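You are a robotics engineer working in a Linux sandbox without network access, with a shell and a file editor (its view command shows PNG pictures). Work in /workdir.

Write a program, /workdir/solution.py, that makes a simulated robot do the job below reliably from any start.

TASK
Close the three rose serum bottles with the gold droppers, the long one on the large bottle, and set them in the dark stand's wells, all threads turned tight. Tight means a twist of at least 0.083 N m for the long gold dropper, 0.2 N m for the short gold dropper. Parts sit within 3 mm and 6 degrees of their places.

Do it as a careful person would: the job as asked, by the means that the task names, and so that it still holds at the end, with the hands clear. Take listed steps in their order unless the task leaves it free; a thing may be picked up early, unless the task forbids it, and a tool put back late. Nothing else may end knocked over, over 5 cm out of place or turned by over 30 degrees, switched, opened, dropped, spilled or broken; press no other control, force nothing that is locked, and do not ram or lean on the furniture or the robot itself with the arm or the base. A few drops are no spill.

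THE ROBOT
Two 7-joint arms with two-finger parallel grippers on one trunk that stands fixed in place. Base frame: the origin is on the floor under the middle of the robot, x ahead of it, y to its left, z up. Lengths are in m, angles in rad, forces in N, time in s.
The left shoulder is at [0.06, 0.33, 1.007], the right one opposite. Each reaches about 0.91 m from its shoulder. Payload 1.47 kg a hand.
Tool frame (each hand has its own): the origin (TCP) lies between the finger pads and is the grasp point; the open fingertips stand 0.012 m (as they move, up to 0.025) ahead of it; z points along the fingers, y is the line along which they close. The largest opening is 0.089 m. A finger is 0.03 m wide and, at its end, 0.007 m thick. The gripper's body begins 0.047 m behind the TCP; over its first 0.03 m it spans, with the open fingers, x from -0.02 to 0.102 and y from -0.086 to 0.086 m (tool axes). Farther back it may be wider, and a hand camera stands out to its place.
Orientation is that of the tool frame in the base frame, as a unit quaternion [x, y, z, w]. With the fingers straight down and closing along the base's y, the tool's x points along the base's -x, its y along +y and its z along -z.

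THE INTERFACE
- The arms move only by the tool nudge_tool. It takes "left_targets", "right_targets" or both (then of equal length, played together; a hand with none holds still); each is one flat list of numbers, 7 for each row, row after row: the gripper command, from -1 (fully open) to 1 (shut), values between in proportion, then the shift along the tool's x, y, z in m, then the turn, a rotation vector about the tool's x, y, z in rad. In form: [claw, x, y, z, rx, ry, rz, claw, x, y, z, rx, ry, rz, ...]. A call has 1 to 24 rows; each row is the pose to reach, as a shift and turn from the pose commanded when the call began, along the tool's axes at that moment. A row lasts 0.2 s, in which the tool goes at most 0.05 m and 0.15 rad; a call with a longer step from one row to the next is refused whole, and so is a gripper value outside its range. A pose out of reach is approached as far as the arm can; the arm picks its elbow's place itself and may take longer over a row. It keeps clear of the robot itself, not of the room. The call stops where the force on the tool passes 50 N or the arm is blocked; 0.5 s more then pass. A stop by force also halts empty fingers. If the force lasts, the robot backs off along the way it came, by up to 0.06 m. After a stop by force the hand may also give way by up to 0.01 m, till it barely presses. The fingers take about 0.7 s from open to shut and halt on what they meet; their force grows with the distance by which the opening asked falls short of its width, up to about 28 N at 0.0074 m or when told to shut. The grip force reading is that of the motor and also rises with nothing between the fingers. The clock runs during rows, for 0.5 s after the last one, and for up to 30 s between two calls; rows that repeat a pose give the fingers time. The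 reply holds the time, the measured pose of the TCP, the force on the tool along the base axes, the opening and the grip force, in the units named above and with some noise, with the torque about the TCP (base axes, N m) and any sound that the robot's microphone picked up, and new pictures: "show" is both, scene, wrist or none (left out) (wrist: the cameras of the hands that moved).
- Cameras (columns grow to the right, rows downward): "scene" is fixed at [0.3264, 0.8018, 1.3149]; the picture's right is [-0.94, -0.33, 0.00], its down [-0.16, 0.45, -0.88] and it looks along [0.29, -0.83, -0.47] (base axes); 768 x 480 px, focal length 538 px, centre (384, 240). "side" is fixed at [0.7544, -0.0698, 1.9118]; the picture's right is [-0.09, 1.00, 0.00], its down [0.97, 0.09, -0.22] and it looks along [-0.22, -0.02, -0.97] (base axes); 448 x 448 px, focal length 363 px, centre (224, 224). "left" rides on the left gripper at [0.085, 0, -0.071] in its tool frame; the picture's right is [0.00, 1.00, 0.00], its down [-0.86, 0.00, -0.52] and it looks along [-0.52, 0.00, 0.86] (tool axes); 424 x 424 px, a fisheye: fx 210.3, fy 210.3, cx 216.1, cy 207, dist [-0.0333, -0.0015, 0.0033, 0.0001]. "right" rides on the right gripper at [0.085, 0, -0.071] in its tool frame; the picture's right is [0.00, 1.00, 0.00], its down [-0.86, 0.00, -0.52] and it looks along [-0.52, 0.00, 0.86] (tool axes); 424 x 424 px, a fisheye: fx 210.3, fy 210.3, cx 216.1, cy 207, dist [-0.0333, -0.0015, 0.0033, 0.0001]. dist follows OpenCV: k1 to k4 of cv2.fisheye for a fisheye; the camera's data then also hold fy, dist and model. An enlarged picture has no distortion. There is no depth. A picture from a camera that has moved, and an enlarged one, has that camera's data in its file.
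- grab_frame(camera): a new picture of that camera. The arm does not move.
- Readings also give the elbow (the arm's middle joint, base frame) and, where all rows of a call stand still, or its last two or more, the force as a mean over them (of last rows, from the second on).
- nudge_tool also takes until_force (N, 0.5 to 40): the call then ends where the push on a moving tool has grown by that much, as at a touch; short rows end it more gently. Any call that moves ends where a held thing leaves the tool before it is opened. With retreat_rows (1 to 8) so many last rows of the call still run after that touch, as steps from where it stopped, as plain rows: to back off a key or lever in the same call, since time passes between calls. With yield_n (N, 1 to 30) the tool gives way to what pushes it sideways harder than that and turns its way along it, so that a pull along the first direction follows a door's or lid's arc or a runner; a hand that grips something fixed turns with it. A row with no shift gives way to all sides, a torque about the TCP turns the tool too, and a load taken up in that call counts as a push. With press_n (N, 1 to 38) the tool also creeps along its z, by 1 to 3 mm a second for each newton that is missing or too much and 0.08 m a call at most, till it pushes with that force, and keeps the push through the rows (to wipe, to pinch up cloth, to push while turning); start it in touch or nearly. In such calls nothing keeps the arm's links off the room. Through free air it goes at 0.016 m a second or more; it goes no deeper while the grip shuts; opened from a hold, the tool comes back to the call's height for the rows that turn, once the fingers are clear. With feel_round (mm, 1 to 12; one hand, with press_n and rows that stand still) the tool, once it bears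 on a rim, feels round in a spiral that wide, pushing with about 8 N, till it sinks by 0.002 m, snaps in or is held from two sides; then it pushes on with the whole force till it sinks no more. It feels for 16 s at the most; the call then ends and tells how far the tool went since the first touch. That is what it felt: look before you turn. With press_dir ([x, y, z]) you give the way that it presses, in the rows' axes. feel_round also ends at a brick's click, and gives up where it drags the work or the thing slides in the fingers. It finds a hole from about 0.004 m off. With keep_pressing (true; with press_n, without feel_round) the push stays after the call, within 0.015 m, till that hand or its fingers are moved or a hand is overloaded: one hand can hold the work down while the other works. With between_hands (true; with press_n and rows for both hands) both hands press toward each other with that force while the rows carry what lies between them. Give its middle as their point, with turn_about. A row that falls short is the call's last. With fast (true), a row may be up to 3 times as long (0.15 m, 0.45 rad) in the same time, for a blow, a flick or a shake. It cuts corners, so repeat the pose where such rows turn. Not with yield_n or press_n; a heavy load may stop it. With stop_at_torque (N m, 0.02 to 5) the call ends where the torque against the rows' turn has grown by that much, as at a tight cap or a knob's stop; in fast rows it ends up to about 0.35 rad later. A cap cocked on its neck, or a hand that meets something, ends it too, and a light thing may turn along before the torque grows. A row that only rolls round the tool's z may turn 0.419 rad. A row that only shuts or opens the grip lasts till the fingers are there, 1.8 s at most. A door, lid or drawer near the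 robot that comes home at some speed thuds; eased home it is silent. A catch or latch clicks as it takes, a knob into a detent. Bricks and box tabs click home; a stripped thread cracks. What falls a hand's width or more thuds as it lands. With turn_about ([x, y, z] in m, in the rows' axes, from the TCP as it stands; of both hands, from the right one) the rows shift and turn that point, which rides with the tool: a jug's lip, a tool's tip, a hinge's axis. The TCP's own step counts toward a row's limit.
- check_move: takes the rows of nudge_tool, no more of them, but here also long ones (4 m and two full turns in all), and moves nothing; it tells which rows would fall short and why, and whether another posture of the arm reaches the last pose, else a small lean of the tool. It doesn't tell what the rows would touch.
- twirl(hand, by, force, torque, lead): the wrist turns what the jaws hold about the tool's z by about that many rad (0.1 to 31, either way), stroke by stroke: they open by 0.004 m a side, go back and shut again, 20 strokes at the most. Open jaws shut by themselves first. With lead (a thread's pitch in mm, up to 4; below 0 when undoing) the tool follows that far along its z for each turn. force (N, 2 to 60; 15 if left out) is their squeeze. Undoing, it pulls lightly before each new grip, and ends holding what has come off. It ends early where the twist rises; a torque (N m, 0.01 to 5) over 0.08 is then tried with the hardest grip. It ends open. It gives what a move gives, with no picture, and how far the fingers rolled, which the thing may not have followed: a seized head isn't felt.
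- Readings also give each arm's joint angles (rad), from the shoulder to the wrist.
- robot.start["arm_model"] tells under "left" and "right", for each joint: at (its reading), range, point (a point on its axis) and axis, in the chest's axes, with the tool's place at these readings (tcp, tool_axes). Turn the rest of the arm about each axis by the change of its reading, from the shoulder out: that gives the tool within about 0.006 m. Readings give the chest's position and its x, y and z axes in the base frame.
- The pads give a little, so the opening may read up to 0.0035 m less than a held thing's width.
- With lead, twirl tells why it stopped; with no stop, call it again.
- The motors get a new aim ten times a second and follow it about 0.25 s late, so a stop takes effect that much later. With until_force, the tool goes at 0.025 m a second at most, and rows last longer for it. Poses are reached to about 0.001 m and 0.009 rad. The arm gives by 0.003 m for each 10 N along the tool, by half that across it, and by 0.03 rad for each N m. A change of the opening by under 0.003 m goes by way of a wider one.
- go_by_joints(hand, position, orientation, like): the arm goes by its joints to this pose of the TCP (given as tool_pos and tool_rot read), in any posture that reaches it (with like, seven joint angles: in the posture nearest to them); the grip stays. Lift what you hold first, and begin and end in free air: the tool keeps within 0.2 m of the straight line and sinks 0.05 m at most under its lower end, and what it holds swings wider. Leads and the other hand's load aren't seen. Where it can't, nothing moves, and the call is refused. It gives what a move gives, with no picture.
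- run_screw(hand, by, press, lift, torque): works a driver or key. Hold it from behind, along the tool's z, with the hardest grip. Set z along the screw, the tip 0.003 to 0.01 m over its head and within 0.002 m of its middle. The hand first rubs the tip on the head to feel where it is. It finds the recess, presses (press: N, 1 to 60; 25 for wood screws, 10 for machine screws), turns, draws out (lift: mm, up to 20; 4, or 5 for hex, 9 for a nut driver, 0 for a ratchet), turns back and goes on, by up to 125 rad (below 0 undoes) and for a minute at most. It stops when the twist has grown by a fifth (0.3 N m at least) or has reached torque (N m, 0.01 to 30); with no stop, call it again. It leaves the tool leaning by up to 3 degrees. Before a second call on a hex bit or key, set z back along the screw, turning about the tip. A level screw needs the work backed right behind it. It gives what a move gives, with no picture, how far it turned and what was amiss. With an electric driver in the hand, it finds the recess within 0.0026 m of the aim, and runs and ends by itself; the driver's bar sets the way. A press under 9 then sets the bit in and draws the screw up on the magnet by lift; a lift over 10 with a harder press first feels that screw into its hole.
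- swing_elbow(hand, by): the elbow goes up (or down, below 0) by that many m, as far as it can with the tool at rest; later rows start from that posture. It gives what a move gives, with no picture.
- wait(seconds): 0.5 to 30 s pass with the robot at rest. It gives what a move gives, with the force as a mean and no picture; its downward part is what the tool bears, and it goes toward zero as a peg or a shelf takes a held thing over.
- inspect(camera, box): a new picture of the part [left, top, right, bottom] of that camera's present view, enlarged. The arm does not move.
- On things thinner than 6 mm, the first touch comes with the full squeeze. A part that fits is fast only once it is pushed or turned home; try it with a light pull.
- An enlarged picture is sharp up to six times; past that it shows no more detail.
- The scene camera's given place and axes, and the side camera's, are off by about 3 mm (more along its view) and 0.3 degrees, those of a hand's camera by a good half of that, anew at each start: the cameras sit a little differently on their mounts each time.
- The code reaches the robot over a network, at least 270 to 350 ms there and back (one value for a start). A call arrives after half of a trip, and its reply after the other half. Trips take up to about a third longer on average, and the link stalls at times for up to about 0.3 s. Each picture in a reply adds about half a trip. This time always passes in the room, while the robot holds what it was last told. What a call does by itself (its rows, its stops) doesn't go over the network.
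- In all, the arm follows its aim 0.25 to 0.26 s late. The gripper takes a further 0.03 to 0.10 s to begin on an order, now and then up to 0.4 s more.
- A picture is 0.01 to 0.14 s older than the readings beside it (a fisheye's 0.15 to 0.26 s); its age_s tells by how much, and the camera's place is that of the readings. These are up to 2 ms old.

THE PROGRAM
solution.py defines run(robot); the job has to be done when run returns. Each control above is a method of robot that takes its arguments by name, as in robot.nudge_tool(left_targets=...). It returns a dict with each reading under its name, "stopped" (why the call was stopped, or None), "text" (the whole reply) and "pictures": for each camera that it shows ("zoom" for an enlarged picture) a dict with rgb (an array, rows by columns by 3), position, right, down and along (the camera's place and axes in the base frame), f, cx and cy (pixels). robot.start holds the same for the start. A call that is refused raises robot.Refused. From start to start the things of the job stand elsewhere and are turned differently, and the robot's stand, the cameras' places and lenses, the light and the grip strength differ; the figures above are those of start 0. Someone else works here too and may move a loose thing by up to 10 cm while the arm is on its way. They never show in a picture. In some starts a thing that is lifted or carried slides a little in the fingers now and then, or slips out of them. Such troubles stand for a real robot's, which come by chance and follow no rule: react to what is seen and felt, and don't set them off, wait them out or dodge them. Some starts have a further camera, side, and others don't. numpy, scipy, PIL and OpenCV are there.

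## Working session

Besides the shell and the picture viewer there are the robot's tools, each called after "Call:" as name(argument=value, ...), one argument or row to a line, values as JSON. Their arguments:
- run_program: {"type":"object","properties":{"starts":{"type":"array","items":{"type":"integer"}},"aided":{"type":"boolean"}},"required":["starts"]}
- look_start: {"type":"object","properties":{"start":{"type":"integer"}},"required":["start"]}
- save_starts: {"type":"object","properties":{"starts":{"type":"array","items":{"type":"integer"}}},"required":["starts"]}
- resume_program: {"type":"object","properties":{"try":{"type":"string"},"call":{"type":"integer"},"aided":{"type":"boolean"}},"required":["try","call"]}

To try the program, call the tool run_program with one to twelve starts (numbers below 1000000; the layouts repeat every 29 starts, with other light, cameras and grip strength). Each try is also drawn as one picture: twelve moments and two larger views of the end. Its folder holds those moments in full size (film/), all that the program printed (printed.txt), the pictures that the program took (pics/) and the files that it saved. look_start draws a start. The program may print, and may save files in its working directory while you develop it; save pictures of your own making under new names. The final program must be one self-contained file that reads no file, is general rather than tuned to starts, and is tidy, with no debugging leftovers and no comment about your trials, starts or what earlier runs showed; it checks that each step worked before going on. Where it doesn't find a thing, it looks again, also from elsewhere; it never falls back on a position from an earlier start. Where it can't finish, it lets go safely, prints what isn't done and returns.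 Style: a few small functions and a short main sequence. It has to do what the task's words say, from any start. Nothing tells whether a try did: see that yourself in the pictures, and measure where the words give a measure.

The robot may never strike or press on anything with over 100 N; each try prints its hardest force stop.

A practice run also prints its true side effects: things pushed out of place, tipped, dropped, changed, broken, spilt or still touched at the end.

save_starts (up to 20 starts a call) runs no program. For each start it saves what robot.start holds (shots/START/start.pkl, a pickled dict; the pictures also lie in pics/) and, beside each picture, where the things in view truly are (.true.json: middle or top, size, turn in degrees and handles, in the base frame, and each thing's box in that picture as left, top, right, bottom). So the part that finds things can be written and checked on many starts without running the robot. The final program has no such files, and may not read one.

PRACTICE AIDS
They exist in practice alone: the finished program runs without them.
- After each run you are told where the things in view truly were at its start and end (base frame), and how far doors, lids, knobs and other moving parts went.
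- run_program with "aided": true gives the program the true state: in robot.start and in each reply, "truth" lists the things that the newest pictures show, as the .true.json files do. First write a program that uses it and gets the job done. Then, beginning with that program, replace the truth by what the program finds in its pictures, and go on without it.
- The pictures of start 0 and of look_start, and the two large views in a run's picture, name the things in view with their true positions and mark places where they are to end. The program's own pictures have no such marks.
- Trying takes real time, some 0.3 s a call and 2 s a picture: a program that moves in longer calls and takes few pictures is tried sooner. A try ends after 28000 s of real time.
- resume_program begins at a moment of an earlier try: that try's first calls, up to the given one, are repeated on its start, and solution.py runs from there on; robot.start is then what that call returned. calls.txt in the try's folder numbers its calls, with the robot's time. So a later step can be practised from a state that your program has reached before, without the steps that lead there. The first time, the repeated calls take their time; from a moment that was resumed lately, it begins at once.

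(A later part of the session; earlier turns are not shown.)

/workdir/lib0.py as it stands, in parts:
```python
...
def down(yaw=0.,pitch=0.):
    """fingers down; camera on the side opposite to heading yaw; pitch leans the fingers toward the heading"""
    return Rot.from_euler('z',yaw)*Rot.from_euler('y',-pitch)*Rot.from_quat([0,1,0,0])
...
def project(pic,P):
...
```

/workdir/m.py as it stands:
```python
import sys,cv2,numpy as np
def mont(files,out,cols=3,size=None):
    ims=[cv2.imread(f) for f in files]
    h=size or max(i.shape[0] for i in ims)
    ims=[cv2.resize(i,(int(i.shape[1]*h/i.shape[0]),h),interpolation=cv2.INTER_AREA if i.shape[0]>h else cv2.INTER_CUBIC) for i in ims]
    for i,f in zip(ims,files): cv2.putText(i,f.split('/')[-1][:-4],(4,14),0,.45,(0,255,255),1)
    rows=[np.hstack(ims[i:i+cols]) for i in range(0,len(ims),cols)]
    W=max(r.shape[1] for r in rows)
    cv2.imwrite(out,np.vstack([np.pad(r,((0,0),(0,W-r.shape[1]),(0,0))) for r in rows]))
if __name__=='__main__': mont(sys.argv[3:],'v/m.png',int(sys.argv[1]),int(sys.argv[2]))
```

View /workdir/v/a.png

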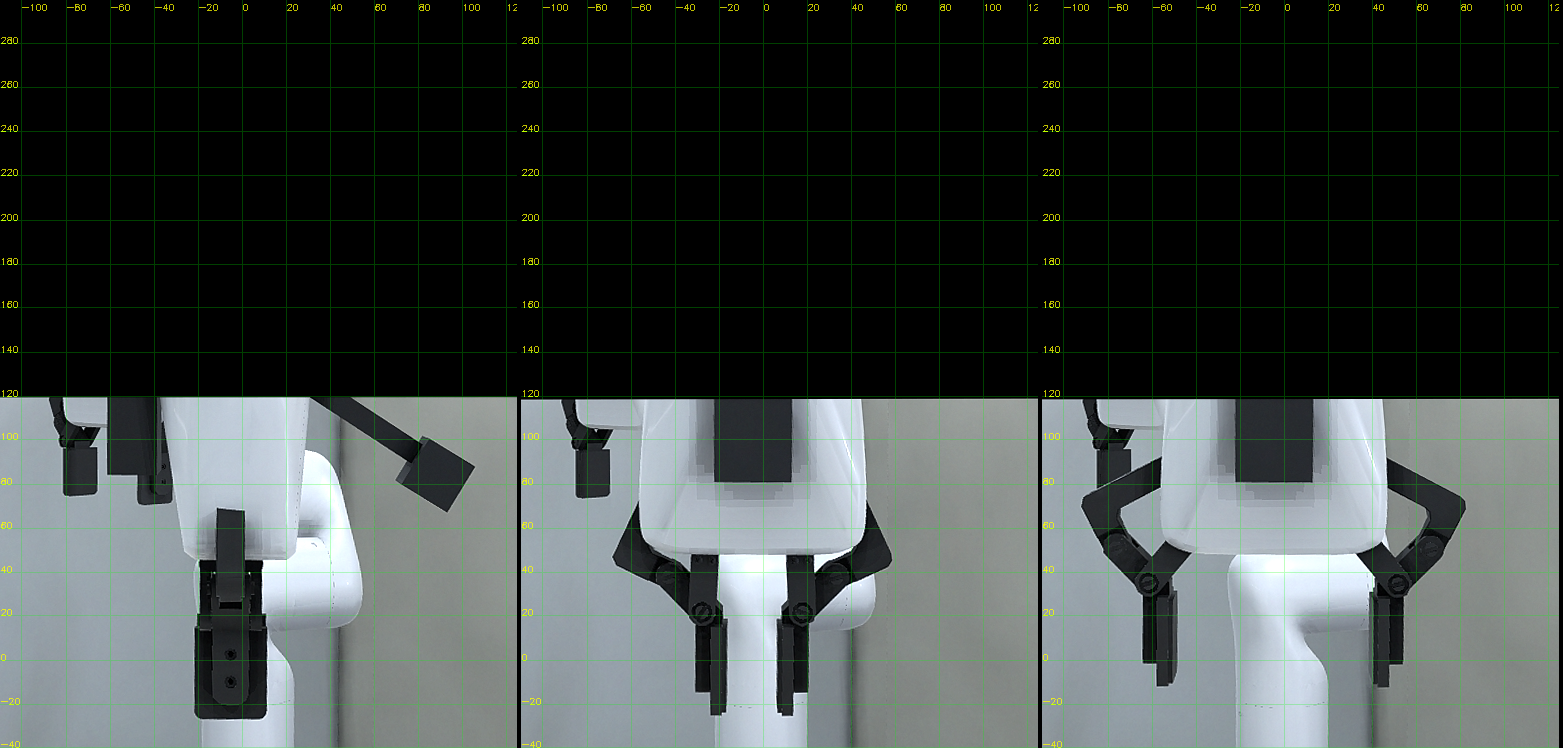

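View /workdir/v/b.png

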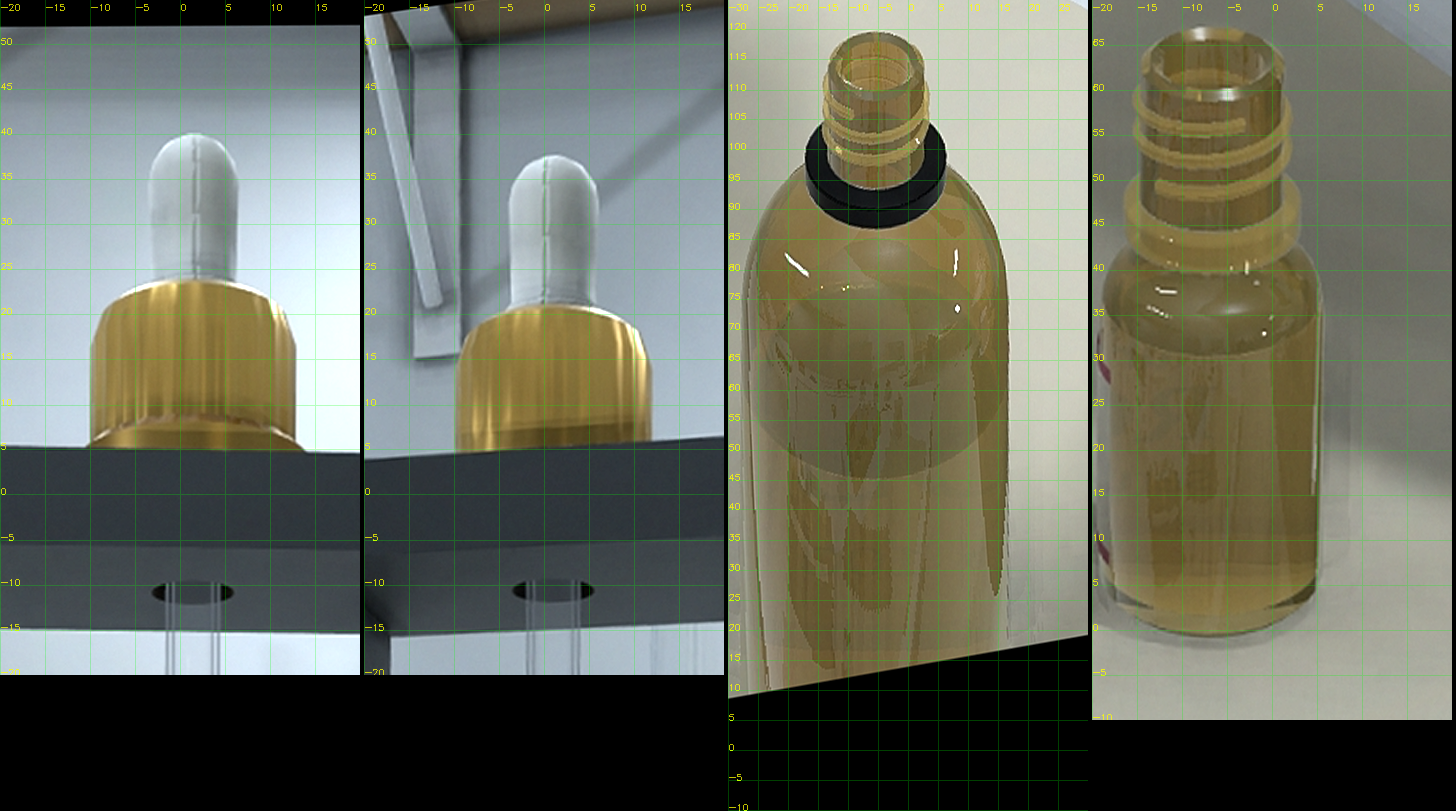

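```bash
cd /workdir; cat > kin.py <<'E'
import numpy as np
from scipy.spatial.transform import Rotation as Rot
from scipy.optimize import least_squares
class Kin:
    def __init__(s,start,h):
        m=start['arm_model'][h]; s.m=m
        s.at=np.array(m['at']); s.rng=np.array(m['range']); s.chest=np.array(start['chest position'])
        s.pt=np.array(m['point'])+s.chest; s.ax=np.array(m['axis']); s.ax/=np.linalg.norm(s.ax,axis=1)[:,None]
        s.tcp=np.array(m['tcp'])+s.chest; s.R=Rot.from_matrix(np.array(m['tool_axes']).T).as_matrix()
    def fk(s,q):
        Rs=Rot.from_rotvec(s.ax*(np.asarray(q)-s.at)[:,None]).as_matrix()
        R=np.eye(3); t=np.zeros(3); pts=[]; axs=[]
        for i in range(7):
            pts.append(R@s.pt[i]+t); axs.append(R@s.ax[i])
            t=t+R@(s.pt[i]-Rs[i]@s.pt[i]); R=R@Rs[i]
        return R@s.tcp+t,R@s.R,np.array(pts),np.array(axs)
    def ik(s,p,R,q0,margin=0.05,it=80):
        q=np.array(q0,float); Rm=R.as_matrix()
        for _ in range(it):
            t,Rt,pts,axs=s.fk(q)
            e=np.r_[p-t,0.3*Rot.from_matrix(Rm@Rt.T).as_rotvec()]
            if np.linalg.norm(e)<2e-4: return q
            J=np.vstack([np.cross(axs,t-pts).T,0.3*axs.T])
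            dq=J.T@np.linalg.solve(J@J.T+1e-4*np.eye(6),e)
            q=np.clip(q+dq*min(1,0.3/np.abs(dq).max()),s.rng[:,0]+margin,s.rng[:,1]-margin)
        return None
E
cat > t.py <<'E'
from kin import *; from lib0 import *
np.set_printoptions(precision=2,suppress=True,linewidth=150)
for s in range(12):
    d=pickle.load(open(f'shots/{s}/start.pkl','rb')); print(s,d['left_joint angles'],d['right_joint angles'])
d=pickle.load(open('shots/1/start.pkl','rb'))
K=Kin(d,'left'); rs=np.random.RandomState(0)
for P,yaw in (([0.52,-0.025,0.781],-0.3),([0.435,0.1,0.781],-0.3)):
    print(P)
    out=[]
    for i in range(60):
        q=K.ik(np.array(P),down(yaw,np.pi/2),rs.uniform(K.rng[:,0],K.rng[:,1]))
        if q is not None:
            pts=K.fk(q)[2]
            if pts[3][2]>1.1: out.append((q,pts[3],pts[5]))
    for o in sorted(out,key=lambda o:o[1][1]): print(*o)
E
python3 t.py
```

```text
0 [1.443, -0.731, -0.812, 2.138, -0.508, 1.559, -2.356] [-0.815, -0.271, 0.168, 2.073, 0.045, 1.335, 2.478]
1 [0.475, -0.124, 0.028, 1.963, 0.003, 1.302, -2.642] [1.115, -0.623, -0.429, 2.047, -0.246, 1.67, -2.407]
2 [-0.119, 0.145, -0.532, 1.674, 0.075, 1.342, 2.478] [1.517, -0.808, -0.915, 2.082, -0.609, 1.618, -2.388]
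3 [1.278, -0.698, -0.707, 2.121, -0.431, 1.587, -2.452] [-0.885, -0.272, 0.229, 1.983, 0.061, 1.426, 2.468]
4 [0.475, -0.12, 0.03, 1.946, 0.003, 1.316, -2.639] [-0.826, -0.258, -0.045, 1.929, -0.012, 1.471, 2.272]
5 [0.567, -0.147, 0.129, 1.817, 0.019, 1.471, -2.447] [1.335, -0.775, -0.679, 2.014, -0.464, 1.758, -2.423]
6 [1.367, -0.871, -0.824, 2.101, -0.6, 1.693, -2.466] [-0.887, -0.271, 0.271, 1.934, 0.072, 1.468, 2.508]
7 [0.674, -0.278, -0.035, 2.0, -0.009, 1.419, -2.499] [1.11, -0.616, -0.433, 2.089, -0.244, 1.621, -2.405]
8 [-0.925, -0.262, 0.141, 1.93, 0.037, 1.471, 2.351] [1.122, -0.545, -0.433, 2.026, -0.22, 1.616, -2.407]
9 [-0.606, -0.25, -0.033, 1.869, -0.009, 1.522, 2.505] [1.107, -0.567, -0.428, 2.065, -0.225, 1.602, -2.41]
10 [0.663, -0.339, -0.255, 2.047, -0.086, 1.424, -2.709] [1.344, -0.667, -0.803, 2.231, -0.468, 1.428, -2.409]
11 [0.476, 0.031, 0.11, 1.499, -0.003, 1.611, -2.555] [1.325, -0.756, -0.672, 1.99, -0.45, 1.765, -2.435]
[0.52, -0.025, 0.781]
[ 1.77  1.08 -0.81  2.19 -2.24  0.98  0.38] [0.04 0.05 1.11] [0.28 0.02 0.85]
[ 1.65  0.98 -0.7   2.21 -2.28  1.08  0.3 ] [0.07 0.06 1.14] [0.28 0.03 0.85]
[ 0.96  0.75 -0.07  2.27 -2.53  1.44 -0.04] [0.2  0.14 1.19] [0.29 0.05 0.86]
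[ 0.79  0.75  0.09  2.28 -2.59  1.5  -0.11] [0.22 0.16 1.19] [0.29 0.06 0.86]
[-2.41 -0.75 -3.    2.28 -2.61  1.52 -0.14] [0.23 0.17 1.19] [0.29 0.06 0.86]
[-2.44 -0.75 -2.98  2.28 -2.62  1.53 -0.15] [0.24 0.17 1.19] [0.29 0.06 0.86]
[ 0.36  0.83  0.46  2.3  -2.78  1.63 -0.34] [0.28 0.22 1.17] [0.29 0.07 0.85]
[-2.99 -0.92 -2.51  2.31 -2.91  1.68 -0.48] [0.31 0.26 1.15] [0.29 0.08 0.85]
[0.435, 0.1, 0.781]
[-1.84 -0.7   2.84  2.7  -2.39  1.61  0.3 ] [0.14 0.11 1.2 ] [0.19 0.15 0.85]
[ 0.72  0.66  0.12  2.73 -2.61  1.82  0.06] [0.22 0.18 1.21] [0.2  0.17 0.86]
[ 0.5   0.68  0.26  2.74 -2.71  1.88 -0.04] [0.25 0.21 1.2 ] [0.2  0.18 0.86]
[ 0.23  0.74  0.43  2.76 -2.87  1.94 -0.2 ] [0.28 0.25 1.19] [0.2  0.19 0.86]
[ 0.23  0.74  0.43  2.76 -2.87  1.94 -0.2 ] [0.28 0.26 1.19] [0.2  0.19 0.86]
[-2.95 -0.75 -2.69  2.76 -2.9   1.95 -0.22] [0.29 0.26 1.19] [0.2  0.19 0.86]
[ 0.05  0.8   0.53  2.76 -3.    1.97 -0.32] [0.3  0.29 1.18] [0.21 0.2  0.85]
[-0.25  0.96  0.65  2.76  3.    1.97 -0.58] [0.32 0.37 1.14] [0.21 0.21 0.84]
[-0.25  0.96  0.65  2.76  3.    1.97 -0.58] [0.32 0.37 1.14] [0.21 0.21 0.84]
```

```bash
cd /workdir; cat > lib1.py <<'E'
import numpy as np, pickle, cv2
from scipy.spatial.transform import Rotation as Rot
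from lib0 import project
np.set_printoptions(precision=4,suppress=True,linewidth=160)
FLIP=Rot.from_quat([0,1,0,0])
SH={'left':np.array([.06,.33,1.007]),'right':np.array([.06,-.33,1.007])}
def ori(yaw,lean=(0,0)):
    return Rot.from_euler('z',yaw)*Rot.from_rotvec([lean[0],lean[1],0])*FLIP
def split(R):
    q=(R*FLIP.inv()).as_quat(); yaw=2*np.arctan2(q[2],q[3])
    return yaw,(Rot.from_euler('z',-yaw)*R*FLIP.inv()).as_rotvec()[:2]
class Arm:
    def __init__(s,bot,h): s.b=bot; s.h=h; s.claw=-1.
    def g(s,k): return s.b.last[s.h+'_'+k]
    @property
    def p(s): return np.array(s.g('tool_pos'))
    @property
    def R(s): return Rot.from_quat(s.g('tool_rot'))
    def az(s,p): d=np.asarray(p)-SH[s.h]; return np.arctan2(d[1],d[0])
    def unwrap(s,yaw,p): a=s.az(p); return a+(yaw-a)%(2*np.pi)
    def st(s): return f"p={s.p} F={s.g('contact_force')} T={s.g('wrist_torque')} w={s.g('gripper_width')} gf={s.g('gripper_force')} q={np.round(s.g('joint angles'),2).tolist()}"
    def move(s,p=None,yaw=None,lean=None,width=None,step=0.04,fine=False,wrap=True,quiet=False,**k):
        if width is not None: s.claw=float(np.clip(1-width/0.0445,-1,1))
        p0=s.p; y0,l0=split(s.R)
        p=p0 if p is None else np.array(p,float); l1=l0 if lean is None else np.array(lean,float)
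        if yaw is None: y1=y0
        elif wrap: y0=s.unwrap(y0,p0); y1=s.unwrap(yaw,p)
        else: y1=y0+(yaw-y0+np.pi)%(2*np.pi)-np.pi
        n=max(1,int(np.ceil(1.2*max(np.linalg.norm(p-p0)/step,np.hypot(y1-y0,np.linalg.norm(l1-l0))/0.13))))
        t=np.arange(1,n+1)/n; t=t+0.2*np.sin(np.pi*t)/np.pi*1.0 if n>3 else t
        ps=[(p0+(p-p0)*u,ori(y0+(y1-y0)*u,l0+(l1-l0)*u)) for u in t]
        ps.append(ps[-1]); base=(p0,s.R)
        for i in range(0,len(ps),22):
            rows=[]
            for P,R in ps[i:i+22]: rows+=[s.claw,*base[1].inv().apply(P-base[0]),*(base[1].inv()*R).as_rotvec()]
            o=s.b.call('nudge_tool',**{s.h+'_targets':[float(x) for x in rows]},**k); base=(P,R)
            if o['stopped']: break
        if fine and not o['stopped']:
            for _ in range(2):
                e=s.R.inv().apply(p-s.p); r=(s.R.inv()*ps[-1][1]).as_rotvec()
                if np.linalg.norm(e)<3e-4 and np.linalg.norm(r)<3e-3: break
                o=s.b.call('nudge_tool',**{s.h+'_targets':[float(x) for x in [s.claw,*e,*r]*2]})
        if not quiet: print(s.b.n,'move',s.h,'err',np.round((s.p-p)*1000,1),round((s.R.inv()*ps[-1][1]).magnitude(),4),o['stopped'],s.st())
        return o
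    def grip(s,width):
        s.claw=float(np.clip(1-width/0.0445,-1,1))
        o=s.b.call('nudge_tool',**{s.h+'_targets':[s.claw,0,0,0,0,0,0]})
        print(s.b.n,'grip',s.h,s.st()); return o
class Bot:
    def __init__(s,robot):
        s.r=robot; s.last=dict(robot.start); s.n=0; s.L=Arm(s,'left'); s.Rr=Arm(s,'right')
    def call(s,name,**k):
        o=getattr(s.r,name)(**k); s.n+=1
        s.last.update(o); return o
    def save(s,name,pic):
        cv2.imwrite(name+'.png',pic['rgb'][:,:,::-1]); pickle.dump((pic,{k:v for k,v in s.last.items() if k!='pictures'}),open(name+'.pkl','wb'))
    def frame(s,cam,name=None):
        pic=s.call('grab_frame',camera=cam)['pictures'][cam]
        if name: s.save(name,pic)
        return pic
    def zoom(s,cam,P,half,name=None,pic=None):
        pic=pic or s.frame(cam)
        u,v=project(pic,P); H,W=pic['rgb'].shape[:2]
        z=s.call('inspect',camera=cam,box=[int(max(0,u-half)),int(max(0,v-half)),int(min(W,u+half)),int(min(H,v+half))])['pictures']['zoom']
        if name: s.save(name,z)
        return z
    def truth(s,*names):
        T=s.last.get('truth',[])
        if isinstance(T,dict): T=T.get('things',T)
        for t in T:
            if any(n in t['name'] for n in names): print('   truth',{k:v for k,v in t.items() if k not in('box','size')})
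def extra(o): return [l for l in o['text'].split('\n') if not l.startswith(('left_','right_','chest','time_s'))]
E
cat > solution.py <<'E'
import sys; sys.path.insert(0,'/workdir')
from lib1 import *
def run(robot):
    b=Bot(robot); L,R=b.L,b.Rr
    B=np.array([0.531,-0.025,0.763]); D=np.array([0.659,-0.091,0.867])
    yaw=-0.3; u=np.array([np.cos(yaw),np.sin(yaw),0]); Z=np.array([0,0,1.])
    side=(0,-np.pi/2)
    R.move([0.55,-0.25,1.03],-np.pi/2,(0,0),width=0.04)
    o=b.call('go_by_joints',hand='left',position=list(B-0.09*u+0.18*Z),orientation=list(ori(yaw,side).as_quat()),like=[0.8,0.6,0.1,2.3,-2.6,1.5,-0.1]); print(extra(o),L.st())
    L.move(B-0.09*u+0.02*Z,yaw,side,width=0.05,wrap=False,fine=True)
    L.move(B-0.008*u+0.02*Z,yaw,side,wrap=False,step=0.015,fine=True)
    L.grip(0)
    p=b.frame('left','hold'); b.truth('small rose'); b.zoom('left',B+0.05*Z,60,'z_hold',p)
    R.move(D+0.08*Z,-np.pi/2,(0,0),width=0.04,fine=True)
    R.move(D+0.027*Z,step=0.015,fine=True)
    R.grip(0)
    R.move(D+0.08*Z,step=0.01)
    p=b.frame('right','held'); b.truth('short gold'); b.zoom('right',R.p-0.03*Z,60,'z_held',p)
    R.move([B[0],B[1],0.947],-np.pi/2,(0,0))
    R.move(B+(0.058+0.038+0.027+0.005)*Z,fine=True)
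    p=b.frame('left'); b.zoom('left',B+0.07*Z,60,'z_pre',p); b.truth('short gold','small rose')
    b.zoom('scene',B+0.07*Z,120,'s_pre')
    R.move(B+(0.058+0.027+0.004)*Z,step=0.008,until_force=4)
    b.zoom('left',B+0.07*Z,60,'z_pre2',p)
    o=R.move(B+(0.04+0.027)*Z,step=0.001,until_force=3); print(extra(o))
    b.zoom('left',B+0.06*Z,60,'z_touch',p);b.frame('left'); b.truth('short gold','small rose')
    for i in range(5):
        o=b.call('twirl',hand='right',by=6.28,force=20,lead=3.2,torque=0.25); print(b.n,extra(o),R.st(),L.st())
        b.zoom('left',B+0.06*Z,60,f'z_tw{i}',p); b.frame('left'); b.truth('short gold','small rose')
E
```

```text
(no output)
```

Call:
run_program(
  starts=[1],
  aided=true,
)

```text
start 1: the program ran to its end; ended at 132 s after 49 calls; force stops 0; side effects: rose small is still touched; picture: runs/005_start1/film.png
truly, at the start (base frame, m): dark wooden stand middle [0.653, 0.086, 0.773], turned -42.0 degrees; large rose serum bottle middle [0.664, 0.322, 0.819], turned -57.0 degrees; small rose serum bottle middle [0.531, -0.025, 0.792], turned 133.0 degrees; small rose serum bottle middle [0.609, -0.035, 0.792], turned 13.0 degrees; long gold dropper middle [0.661, -0.139, 0.831], turned -87.0 degrees; short gold dropper middle [0.659, -0.091, 0.857], turned -87.0 degrees; short gold dropper middle [0.664, -0.187, 0.857], turned -87.0 degrees; dropper teat middle [0.659, -0.089, 0.896], slid to -0.0 (shut 0.0, open 0.002); cream work board middle [0.615, 0.059, 0.759], turned -87.0 degrees; dropper teat middle [0.661, -0.137, 0.898], slid to -0.0 (shut 0.0, open 0.002); dropper teat middle [0.664, -0.185, 0.896], slid to -0.0 (shut 0.0, open 0.002); pipette holder middle [0.661, -0.139, 0.815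], turned -87.0 degrees; empty spare bottle middle [0.784, 0.221, 0.79], turned -50.0 degrees; small funnel middle [0.79, 0.055, 0.78], turned -90.0 degrees; empty spare bottle middle [0.784, 0.262, 0.79], turned -90.0 degrees
truly, at the end (base frame, m): dark wooden stand middle [0.653, 0.086, 0.773], turned -42.0 degrees; large rose serum bottle middle [0.664, 0.322, 0.819], turned -57.0 degrees; small rose serum bottle middle [0.529, -0.024, 0.792], turned 120.0 degrees; small rose serum bottle middle [0.609, -0.035, 0.792], turned 13.0 degrees; long gold dropper middle [0.661, -0.139, 0.831], turned -87.0 degrees; short gold dropper middle [0.529, -0.024, 0.797], turned 85.0 degrees; short gold dropper middle [0.664, -0.187, 0.857], turned -87.0 degrees; dropper teat middle [0.529, -0.026, 0.836], slid to -0.0 (shut 0.0, open 0.002); dropper teat middle [0.529, -0.022, 0.836], slid to -0.0 (shut 0.0, open 0.002); cream work board middle [0.615, 0.059, 0.759], turned -87.0 degrees; pipette holder middle [0.661, -0.139, 0.815], turned -87.0 degrees; dropper teat middle [0.661, -0.137, 0.898], slid to -0.0 (shut 0.0, open 0.002); dropper teat middle [0.664, -0.185, 0.896], slid to -0.0 (shut 0.0, open 0.002); small funnel middle [0.79, 0.055, 0.78], turned -90.0 degrees; kitchen scale tare button middle [0.779, -0.155, 0.774], slid to -0.0 (shut 0.0, open 0.002); kitchen scale middle [0.865, -0.1, 0.764], turned -90.0 degrees
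truly, parts that move: dropper teat slides from 0 (shut) to 2 (open) mm: -0 at the start, -0 to -0 on the way, -0 at the end; kitchen scale tare button slides from 0 (shut) to 2 (open) mm: -0 at the start, -0 to -0 on the way, -0 at the end
 w=0.032 gf=0.1 q=[0.87, 0.48, -0.33, 1.83, 0.21, 0.88, 1.03] p=[ 0.5234 -0.0224  0.7829] F=[-0.4, -1.4, 0.0] T=[0.02, 0.0, 0.0] w=0.0235 gf=27.8 q=[0.7, 0.74, 0.16, 2.28, -2.62, 1.52, -0.15]
   truth {'name': 'small rose serum bottle', 'centre': [0.529, -0.024, 0.792], 'yaw': 121.0, 'tilt': 0, 'foot_top_z': [0.763, 0.821]}
   truth {'name': 'small rose serum bottle', 'centre': [0.609, -0.035, 0.792], 'yaw': 13.0, 'tilt': 0, 'foot_top_z': [0.763, 0.821]}
   truth {'name': 'short gold dropper', 'centre': [0.529, -0.024, 0.798], 'yaw': 90.0, 'tilt': 0, 'foot_top_z': [0.77, 0.825]}
   truth {'name': 'short gold dropper', 'centre': [0.664, -0.187, 0.857], 'yaw': -87.0, 'tilt': 0, 'foot_top_z': [0.829, 0.885]}
44 ['fingers rolled: 0.035', 'strokes: 2', 'stopped: the twist at the wrist rose to the torque asked for'] p=[ 0.5303 -0.0254  0.8355] F=[0.2, 0.2, 0.1] T=[-0.02, 0.02, 0.0] w=0.032 gf=0.0 q=[0.87, 0.48, -0.33, 1.83, 0.21, 0.87, 1.07] p=[ 0.5234 -0.0224  0.7829] F=[0.6, 0.3, 0.4] T=[-0.04, -0.01, 0.03] w=0.0235 gf=28.5 q=[0.7, 0.74, 0.16, 2.28, -2.62, 1.52, -0.15]
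   truth {'name': 'small rose serum bottle', 'centre': [0.529, -0.024, 0.792], 'yaw': 121.0, 'tilt': 0, 'foot_top_z': [0.763, 0.821]}
   truth {'name': 'small rose serum bottle', 'centre': [0.609, -0.035, 0.792], 'yaw': 13.0, 'tilt': 0, 'foot_top_z': [0.763, 0.821]}
   truth {'name': 'short gold dropper', 'centre': [0.529, -0.024, 0.798], 'yaw': 88.0, 'tilt': 0, 'foot_top_z': [0.77, 0.825]}
   truth {'name': 'short gold dropper', 'centre': [0.664, -0.187, 0.857], 'yaw': -87.0, 'tilt': 0, 'foot_top_z': [0.829, 0.885]}
47 ['fingers rolled: 0.035', 'strokes: 2', 'stopped: the twist at the wrist rose to the torque asked for'] p=[ 0.5305 -0.0259  0.8353] F=[0.1, -0.1, -0.2] T=[-0.03, 0.03, -0.02] w=0.032 gf=0.1 q=[0.87, 0.48, -0.34, 1.83, 0.21, 0.87, 1.12] p=[ 0.5234 -0.0224  0.7829] F=[0.2, -0.4, 0.6] T=[0.01, -0.02, -0.04] w=0.0235 gf=27.9 q=[0.7, 0.74, 0.16, 2.28, -2.62, 1.52, -0.15]
   truth {'name': 'small rose serum bottle', 'centre': [0.529, -0.024, 0.792], 'yaw': 120.0, 'tilt': 0, 'foot_top_z': [0.763, 0.821]}
   truth {'name': 'small rose serum bottle', 'centre': [0.609, -0.035, 0.792], 'yaw': 13.0, 'tilt': 0, 'foot_top_z': [0.763, 0.821]}
   truth {'name': 'short gold dropper', 'centre': [0.529, -0.024, 0.797], 'yaw': 85.0, 'tilt': 0, 'foot_top_z': [0.77, 0.825]}
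   truth {'name': 'short gold dropper', 'centre': [0.664, -0.187, 0.857], 'yaw': -87.0, 'tilt': 0, 'foot_top_z': [0.829, 0.885]}
```

```bash
cd /workdir; D=runs/005_start1; grep -v -e "0.609, -0.035" -e "0.664, -0.187" $D/printed.txt | cut -c1-330 | head -38; python3 m.py 4 380 $D/{hold,z_hold,z_held,z_pre,z_pre2,z_touch,z_tw0,z_tw1,z_tw4,s_pre}.png
```

```text
1 move right err [ 0.1 -1.2 -0.3] 0.0058 None p=[ 0.5501 -0.2512  1.0297] F=[-0.7, -0.4, -0.5] T=[0.03, 0.0, -0.01] w=0.0398 gf=0.1 q=[0.8, 0.08, -0.66, 1.78, 0.05, 1.3, -1.45]
[] p=[0.4448 0.0015 0.9428] F=[0.6, 0.7, -0.5] T=[-0.02, -0.01, 0.02] w=0.089 gf=0.0 q=[0.69, 0.07, 0.3, 2.66, -2.41, 1.26, -0.29]
5 move left err [-0.2  0.1  0.2] 0.007 None p=[0.4448 0.0017 0.7832] F=[0.3, -0.4, 0.3] T=[0.02, -0.02, 0.01] w=0.0502 gf=0.0 q=[0.75, 0.69, 0.24, 2.5, -2.51, 1.7, -0.1]
8 move left err [ 0.3 -0.2  0.3] 0.007 None p=[ 0.5237 -0.0228  0.7833] F=[2.0, 0.0, 2.6] T=[0.06, 0.1, -0.03] w=0.0502 gf=0.1 q=[0.7, 0.74, 0.15, 2.28, -2.64, 1.52, -0.15]
9 grip left p=[ 0.5232 -0.0225  0.7829] F=[-0.2, -0.6, 0.6] T=[0.01, 0.0, 0.0] w=0.0247 gf=27.4 q=[0.7, 0.74, 0.16, 2.28, -2.62, 1.52, -0.15]
   truth {'name': 'small rose serum bottle', 'centre': [0.531, -0.025, 0.792], 'yaw': 133.0, 'tilt': 0, 'foot_top_z': [0.763, 0.821]}
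14 move right err [ 0.   0.2 -0.6] 0.0069 None p=[ 0.659  -0.0908  0.9464] F=[-0.5, 0.1, 0.4] T=[0.01, 0.0, -0.01] w=0.0398 gf=0.1 q=[0.68, 0.7, -0.48, 1.18, 0.31, 1.34, -1.34]
17 move right err [ 0.4 -0.3 -0.1] 0.0063 None p=[ 0.6594 -0.0913  0.8939] F=[0.3, -0.2, 0.0] T=[-0.01, -0.01, 0.03] w=0.0398 gf=0.0 q=[0.7, 0.73, -0.49, 1.29, 0.35, 1.2, -1.37]
18 grip right p=[ 0.6589 -0.0912  0.8936] F=[0.2, 0.4, -0.7] T=[0.0, 0.03, 0.0] w=0.0213 gf=27.7 q=[0.71, 0.72, -0.5, 1.3, 0.34, 1.2, -1.37]
19 move right err [0.5 0.  0.9] 0.0028 None p=[ 0.6595 -0.091   0.9479] F=[-0.3, -0.1, 0.3] T=[0.0, 0.0, -0.01] w=0.0213 gf=28.0 q=[0.69, 0.69, -0.49, 1.19, 0.31, 1.33, -1.35]
   truth {'name': 'short gold dropper', 'centre': [0.659, -0.091, 0.911], 'yaw': -87.0, 'tilt': 0, 'foot_top_z': [0.883, 0.939]}
22 move right err [-0.8  1.4  0.3] 0.0035 None p=[ 0.5302 -0.0236  0.9473] F=[0.0, -0.5, 0.3] T=[-0.01, 0.02, 0.0] w=0.0213 gf=28.0 q=[1.02, 0.36, -0.52, 1.68, 0.19, 1.15, -1.12]
25 move right err [-0.4 -0.1  0.3] 0.0 None p=[ 0.5306 -0.0251  0.8913] F=[-0.3, -0.2, 0.2] T=[0.0, 0.0, -0.03] w=0.0213 gf=28.5 q=[1.03, 0.42, -0.52, 1.77, 0.24, 1.01, -1.15]
   truth {'name': 'small rose serum bottle', 'centre': [0.531, -0.025, 0.792], 'yaw': 133.0, 'tilt': 0, 'foot_top_z': [0.763, 0.821]}
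   truth {'name': 'short gold dropper', 'centre': [0.531, -0.025, 0.854], 'yaw': -87.0, 'tilt': 0, 'foot_top_z': [0.826, 0.882]}
30 move right err [-0.6 -0.5 -0.2] 0.0 None p=[ 0.5304 -0.0255  0.8518] F=[0.2, 0.3, 0.0] T=[-0.01, 0.02, 0.0] w=0.0213 gf=27.9 q=[1.01, 0.48, -0.49, 1.82, 0.27, 0.92, -1.18]
32 move right err [0.2 0.  9.5] 0.0 stopped in row 16 (right hand): the force on the tool changed by as much as was asked; the commanded pose now lies on the row's line, as far along as the tool got p=[ 0.5312 -0.025   0.8395] F=[-0.5, 0.6, 1.0] T=[-0.02, 0.03, 0.01] w=0.0213 gf=27.8 q=[1.0, 0.5, -0.48, 1.82, 0.28, 0.89, -1.18]
["right joints allow a turn about the tool's z of: [4.712, -2.094]", "stopped in row 16 (right hand): the force on the tool changed by as much as was asked; the commanded pose now lies on the row's line, as far along as the tool got"]
   truth {'name': 'small rose serum bottle', 'centre': [0.531, -0.025, 0.792], 'yaw': 133.0, 'tilt': 0, 'foot_top_z': [0.763, 0.821]}
   truth {'name': 'short gold dropper', 'centre': [0.531, -0.025, 0.803], 'yaw': -87.0, 'tilt': 0, 'foot_top_z': [0.775, 0.831]}
35 ['fingers rolled: 6.283', 'strokes: 3'] p=[ 0.532  -0.0252  0.836 ] F=[0.2, 0.4, -1.1] T=[-0.02, 0.0, 0.05] w=0.0326 gf=0.0 q=[1.14, 0.56, -0.66, 1.8, 0.42, 0.93, 1.86] p=[ 0.5233 -0.0225  0.7829] F=[-0.7, 1.3, 0.5] T=[0.04, 0.01, -0.02] w=0.0247 gf=27.7 q=[0.7, 0.74, 0.16, 2.28, -2.62, 1.52, -0.15]
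   truth {'name': 'small rose serum bottle', 'centre': [0.531, -0.025, 0.792], 'yaw': 133.0, 'tilt': 0, 'foot_top_z': [0.763, 0.821]}
   truth {'name': 'short gold dropper', 'centre': [0.531, -0.025, 0.799], 'yaw': -87.0, 'tilt': 0, 'foot_top_z': [0.771, 0.827]}
38 ['fingers rolled: 2.758', 'strokes: 3', 'stopped: the twist at the wrist rose to the torque asked for'] p=[ 0.5306 -0.025   0.8354] F=[-0.2, -0.3, 0.1] T=[-0.01, 0.01, 0.02] w=0.0326 gf=0.1 q=[0.86, 0.48, -0.32, 1.82, 0.2, 0.88, 0.94] p=[ 0.5233 -0.0225  0.7829] F=[0.1, -0.2, 0.4] T=[-0.02, 0.01, 0.01] w=0.0235 gf=28.0 q=[0.7
   truth {'name': 'small rose serum bottle', 'centre': [0.529, -0.024, 0.792], 'yaw': 121.0, 'tilt': 0, 'foot_top_z': [0.763, 0.821]}
   truth {'name': 'short gold dropper', 'centre': [0.529, -0.024, 0.798], 'yaw': 92.0, 'tilt': 0, 'foot_top_z': [0.77, 0.826]}
41 ['fingers rolled: 0.035', 'strokes: 2', 'stopped: the twist at the wrist rose to the torque asked for'] p=[ 0.5302 -0.0252  0.8354] F=[-0.7, -0.6, 0.2] T=[-0.02, 0.02, 0.02] w=0.032 gf=0.1 q=[0.87, 0.48, -0.33, 1.83, 0.21, 0.88, 1.03] p=[ 0.5234 -0.0224  0.7829] F=[-0.4, -1.4, 0.0] T=[0.02, 0.0, 0.0] w=0.0235 gf=27.8 q=[0.7, 
   truth {'name': 'small rose serum bottle', 'centre': [0.529, -0.024, 0.792], 'yaw': 121.0, 'tilt': 0, 'foot_top_z': [0.763, 0.821]}
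   truth {'name': 'short gold dropper', 'centre': [0.529, -0.024, 0.798], 'yaw': 90.0, 'tilt': 0, 'foot_top_z': [0.77, 0.825]}
44 ['fingers rolled: 0.035', 'strokes: 2', 'stopped: the twist at the wrist rose to the torque asked for'] p=[ 0.5303 -0.0254  0.8355] F=[0.2, 0.2, 0.1] T=[-0.02, 0.02, 0.0] w=0.032 gf=0.0 q=[0.87, 0.48, -0.33, 1.83, 0.21, 0.87, 1.07] p=[ 0.5234 -0.0224  0.7829] F=[0.6, 0.3, 0.4] T=[-0.04, -0.01, 0.03] w=0.0235 gf=28.5 q=[0.7, 0
   truth {'name': 'small rose serum bottle', 'centre': [0.529, -0.024, 0.792], 'yaw': 121.0, 'tilt': 0, 'foot_top_z': [0.763, 0.821]}
   truth {'name': 'short gold dropper', 'centre': [0.529, -0.024, 0.798], 'yaw': 88.0, 'tilt': 0, 'foot_top_z': [0.77, 0.825]}
47 ['fingers rolled: 0.035', 'strokes: 2', 'stopped: the twist at the wrist rose to the torque asked for'] p=[ 0.5305 -0.0259  0.8353] F=[0.1, -0.1, -0.2] T=[-0.03, 0.03, -0.02] w=0.032 gf=0.1 q=[0.87, 0.48, -0.34, 1.83, 0.21, 0.87, 1.12] p=[ 0.5234 -0.0224  0.7829] F=[0.2, -0.4, 0.6] T=[0.01, -0.02, -0.04] w=0.0235 gf=27.9 q=[0
   truth {'name': 'small rose serum bottle', 'centre': [0.529, -0.024, 0.792], 'yaw': 120.0, 'tilt': 0, 'foot_top_z': [0.763, 0.821]}
   truth {'name': 'short gold dropper', 'centre': [0.529, -0.024, 0.797], 'yaw': 85.0, 'tilt': 0, 'foot_top_z': [0.77, 0.825]}
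```

View /workdir/v/m.png

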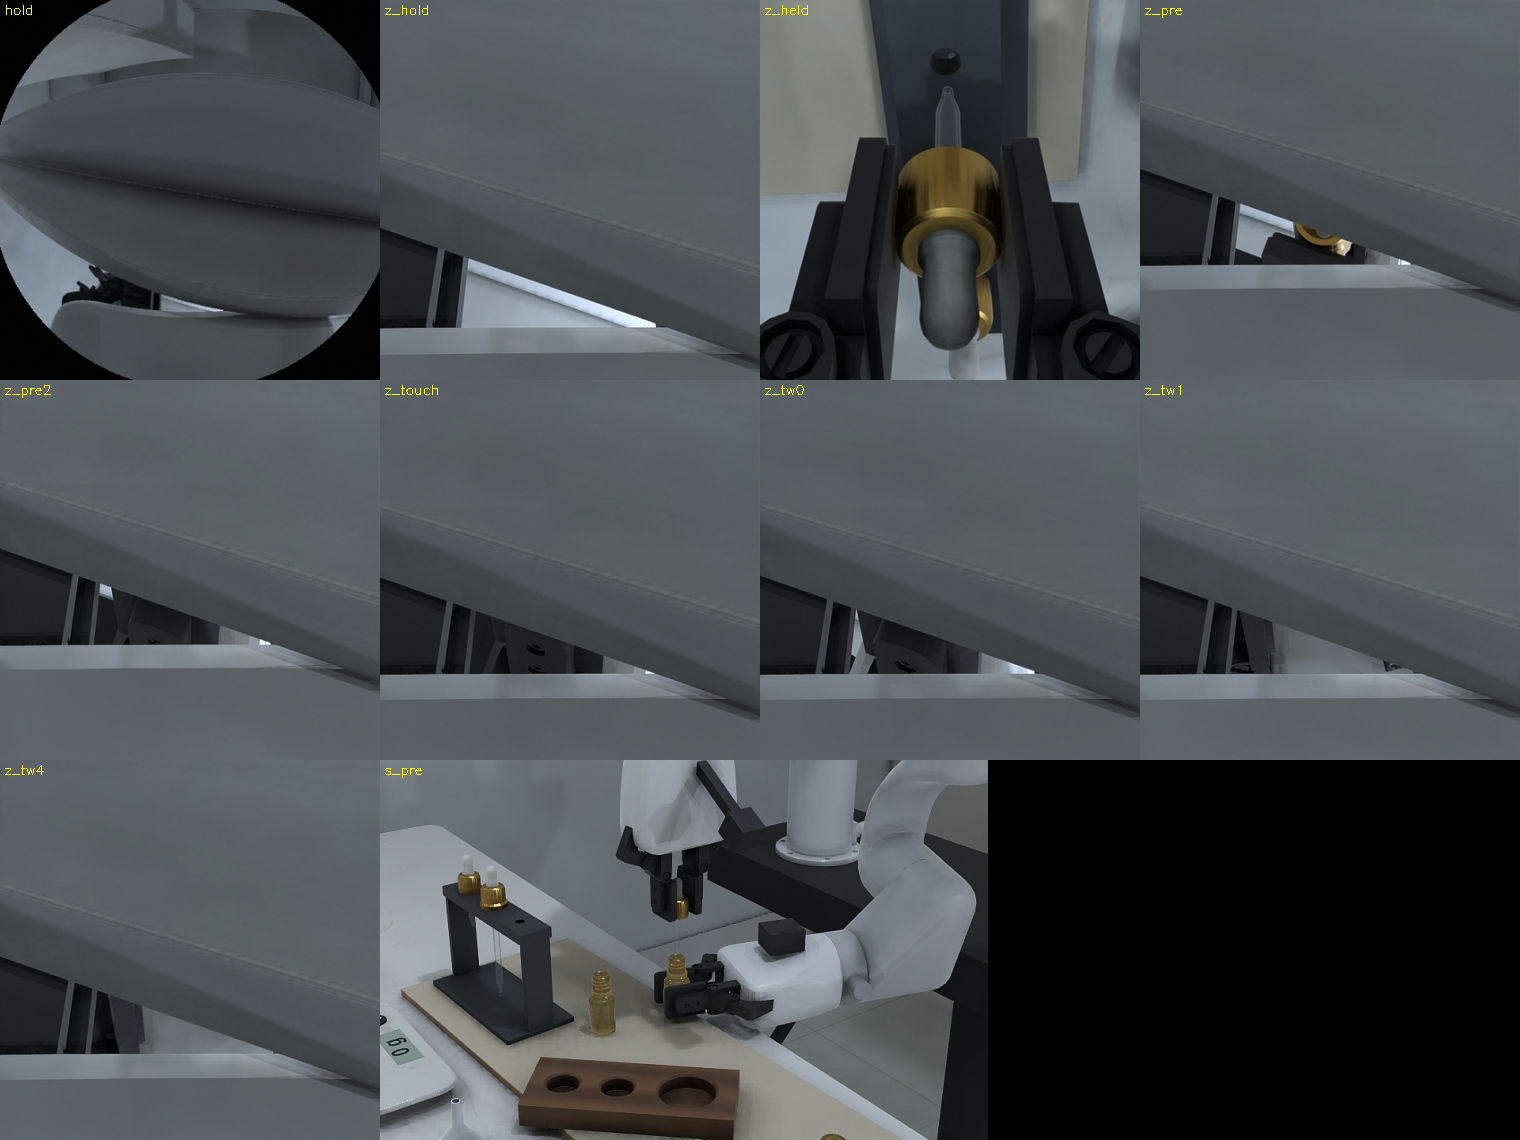

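```bash
cd /workdir; cat > t.py <<'E'
from lib1 import *
for s in (0,1,2,3,4,29,30):
    d=pickle.load(open(f'shots/{s}/start.pkl','rb'))
    for h in ('left','right'):
        R=Rot.from_quat(d[h+'_tool_rot']); p=d['pictures'][h]
        print(s,h,R.inv().apply(p['position']-d[h+'_tool_pos']),R.inv().apply(p['along']),R.inv().apply(p['right']),p['f'],p['cx'],p['cy'],p['dist'])
E
python3 t.py
cat > solution.py <<'E'
import sys; sys.path.insert(0,'/workdir')
from lib1 import *
import io,contextlib
def reach(h,p,R):
    z=R.apply([0,0,1]); f=p-0.247*z-SH[h]; a=f@z
    return np.hypot(a,np.linalg.norm(f-a*z)-0.076)
def things(b): return b.last['truth']['things'] if isinstance(b.last['truth'],dict) else b.last['truth']
def run(robot):
    with open('log.txt','w') as f, contextlib.redirect_stdout(f): main(robot)
def main(robot):
    b=Bot(robot); L,R=b.L,b.Rr; rs=np.random.RandomState(1)
    T=[t for t in things(b) if any(n in t['name'] for n in('rose','gold','dark w'))]
    T=list({(t['name'],tuple(t['centre'])):t for t in T}.values())
    home={'left':([0.36,0.52,1.08],1.3),'right':([0.36,-0.52,1.08],-1.3)}
    R.move(*home['right'],(0,0))
    for A,sg,ys in ((L,1,(0.38,0.12)),(R,-1,(-0.28,-0.02))):
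        for i,y in enumerate(ys):
            P=[0.56,y,1.06]
            A.move(P,A.az(P)+sg*0.6,(0,0)); b.frame(A.h,f'ov_{A.h}{i}')
        P=[0.58,ys[1]+sg*0.05,1.06]
        A.move(P,np.pi,(0,0)); pic=b.frame(A.h,f'ov_{A.h}2')
        for w in (0.089,0.04):
            A.grip(w)
            for s in ((-1,1) if w>0.05 else (0,)):
                b.zoom(A.h,A.p+A.R.apply([0,s*0.048,0.0]),40 if s else 65,f'fin_{A.h}{w*1000:.0f}_{s+1}',pic)
        A.grip(0.089)
        for k,t in enumerate(T):
            c=np.array(t['centre']); top=t['foot_top_z'][1]
            if (np.linalg.norm(c-SH['left'])<np.linalg.norm(c-SH['right']))!=(A is L): continue
            P=np.r_[c[:2]+rs.randn(2)*0.003,0.96 if 'gold' in t['name'] else 0.94]
            d=P-SH[A.h]; d[2]=0; d/=np.linalg.norm(d)
            while reach(A.h,P,ori(0))>0.63: P-=0.005*d
            for j,phi in enumerate((0.5,1,1.5)):
                A.move(P,A.az(P)+phi*np.pi,(0,0))
                pic=b.frame(A.h) if j else b.frame(A.h,f'cf_{k}')
                b.last['target']=t
                b.zoom(A.h,np.r_[c[:2],top-0.02],90 if 'dark' in t['name'] else 55 if 'large' in t['name'] else 40,f'cl_{t["name"][:2]}{k}_{j}',pic)
        A.move(A.p+[0,0,0.05]*1)
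        A.move(*home[A.h],(0,0))
E
```

```text
0 left [ 0.085  -0.001  -0.0707] [-0.5151 -0.0007  0.8571] [0.0003 1.     0.001 ] 210.3 216.1 207.0 [-0.0333 -0.0015  0.0033  0.0001]
0 right [ 0.0851 -0.0007 -0.0702] [-0.5153 -0.0012  0.857 ] [-0.0002  1.      0.0012] 210.3 216.1 207.0 [-0.0333 -0.0015  0.0033  0.0001]
1 left [ 0.0853 -0.0011 -0.0706] [-0.5176  0.0008  0.8556] [ 0.     1.    -0.001] 210.3 216.1 207.0 [-0.0333 -0.0015  0.0033  0.0001]
1 right [ 0.0852 -0.0009 -0.07  ] [-0.5173  0.0008  0.8558] [-0.0001  1.     -0.001 ] 210.3 216.1 207.0 [-0.0333 -0.0015  0.0033  0.0001]
2 left [ 0.0844  0.0004 -0.0708] [-0.5165  0.0004  0.8563] [-0.0008  1.     -0.001 ] 210.3 216.1 207.0 [-0.0333 -0.0015  0.0033  0.0001]
2 right [ 0.0843  0.0004 -0.0705] [-0.5159 -0.0002  0.8567] [-0.0012  1.     -0.0005] 210.3 216.1 207.0 [-0.0333 -0.0015  0.0033  0.0001]
3 left [ 0.0842  0.0001 -0.071 ] [-0.5178  0.0007  0.8555] [ 0.0002  1.     -0.0007] 210.3 216.1 207.0 [-0.0333 -0.0015  0.0033  0.0001]
3 right [ 0.0842  0.0002 -0.0699] [-0.5182  0.0007  0.8552] [ 0.0002  1.     -0.0007] 210.3 216.1 207.0 [-0.0333 -0.0015  0.0033  0.0001]
4 left [ 0.0856  0.0009 -0.0705] [-0.5169  0.0005  0.856 ] [-0.0002  1.     -0.0008] 210.3 216.1 207.0 [-0.0333 -0.0015  0.0033  0.0001]
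4 right [ 0.0856  0.0005 -0.0699] [-0.5172  0.0002  0.8559] [-0.0001  1.     -0.0003] 210.3 216.1 207.0 [-0.0333 -0.0015  0.0033  0.0001]
29 left [ 0.084  -0.0003 -0.0705] [-0.5177 -0.0008  0.8556] [-0.0003  1.      0.0007] 210.3 216.1 207.0 [-0.0333 -0.0015  0.0033  0.0001]
29 right [ 0.0844 -0.0001 -0.0699] [-0.517  -0.0013  0.856 ] [-0.001   1.      0.0009] 210.3 216.1 207.0 [-0.0333 -0.0015  0.0033  0.0001]
30 left [ 0.086  -0.0004 -0.0705] [-0.5174 -0.0007  0.8557] [-0.0007  1.      0.0005] 210.3 216.1 207.0 [-0.0333 -0.0015  0.0033  0.0001]
30 right [ 0.0858 -0.0003 -0.0699] [-0.5178 -0.0009  0.8556] [-0.0008  1.      0.0007] 210.3 216.1 207.0 [-0.0333 -0.0015  0.0033  0.0001]
```

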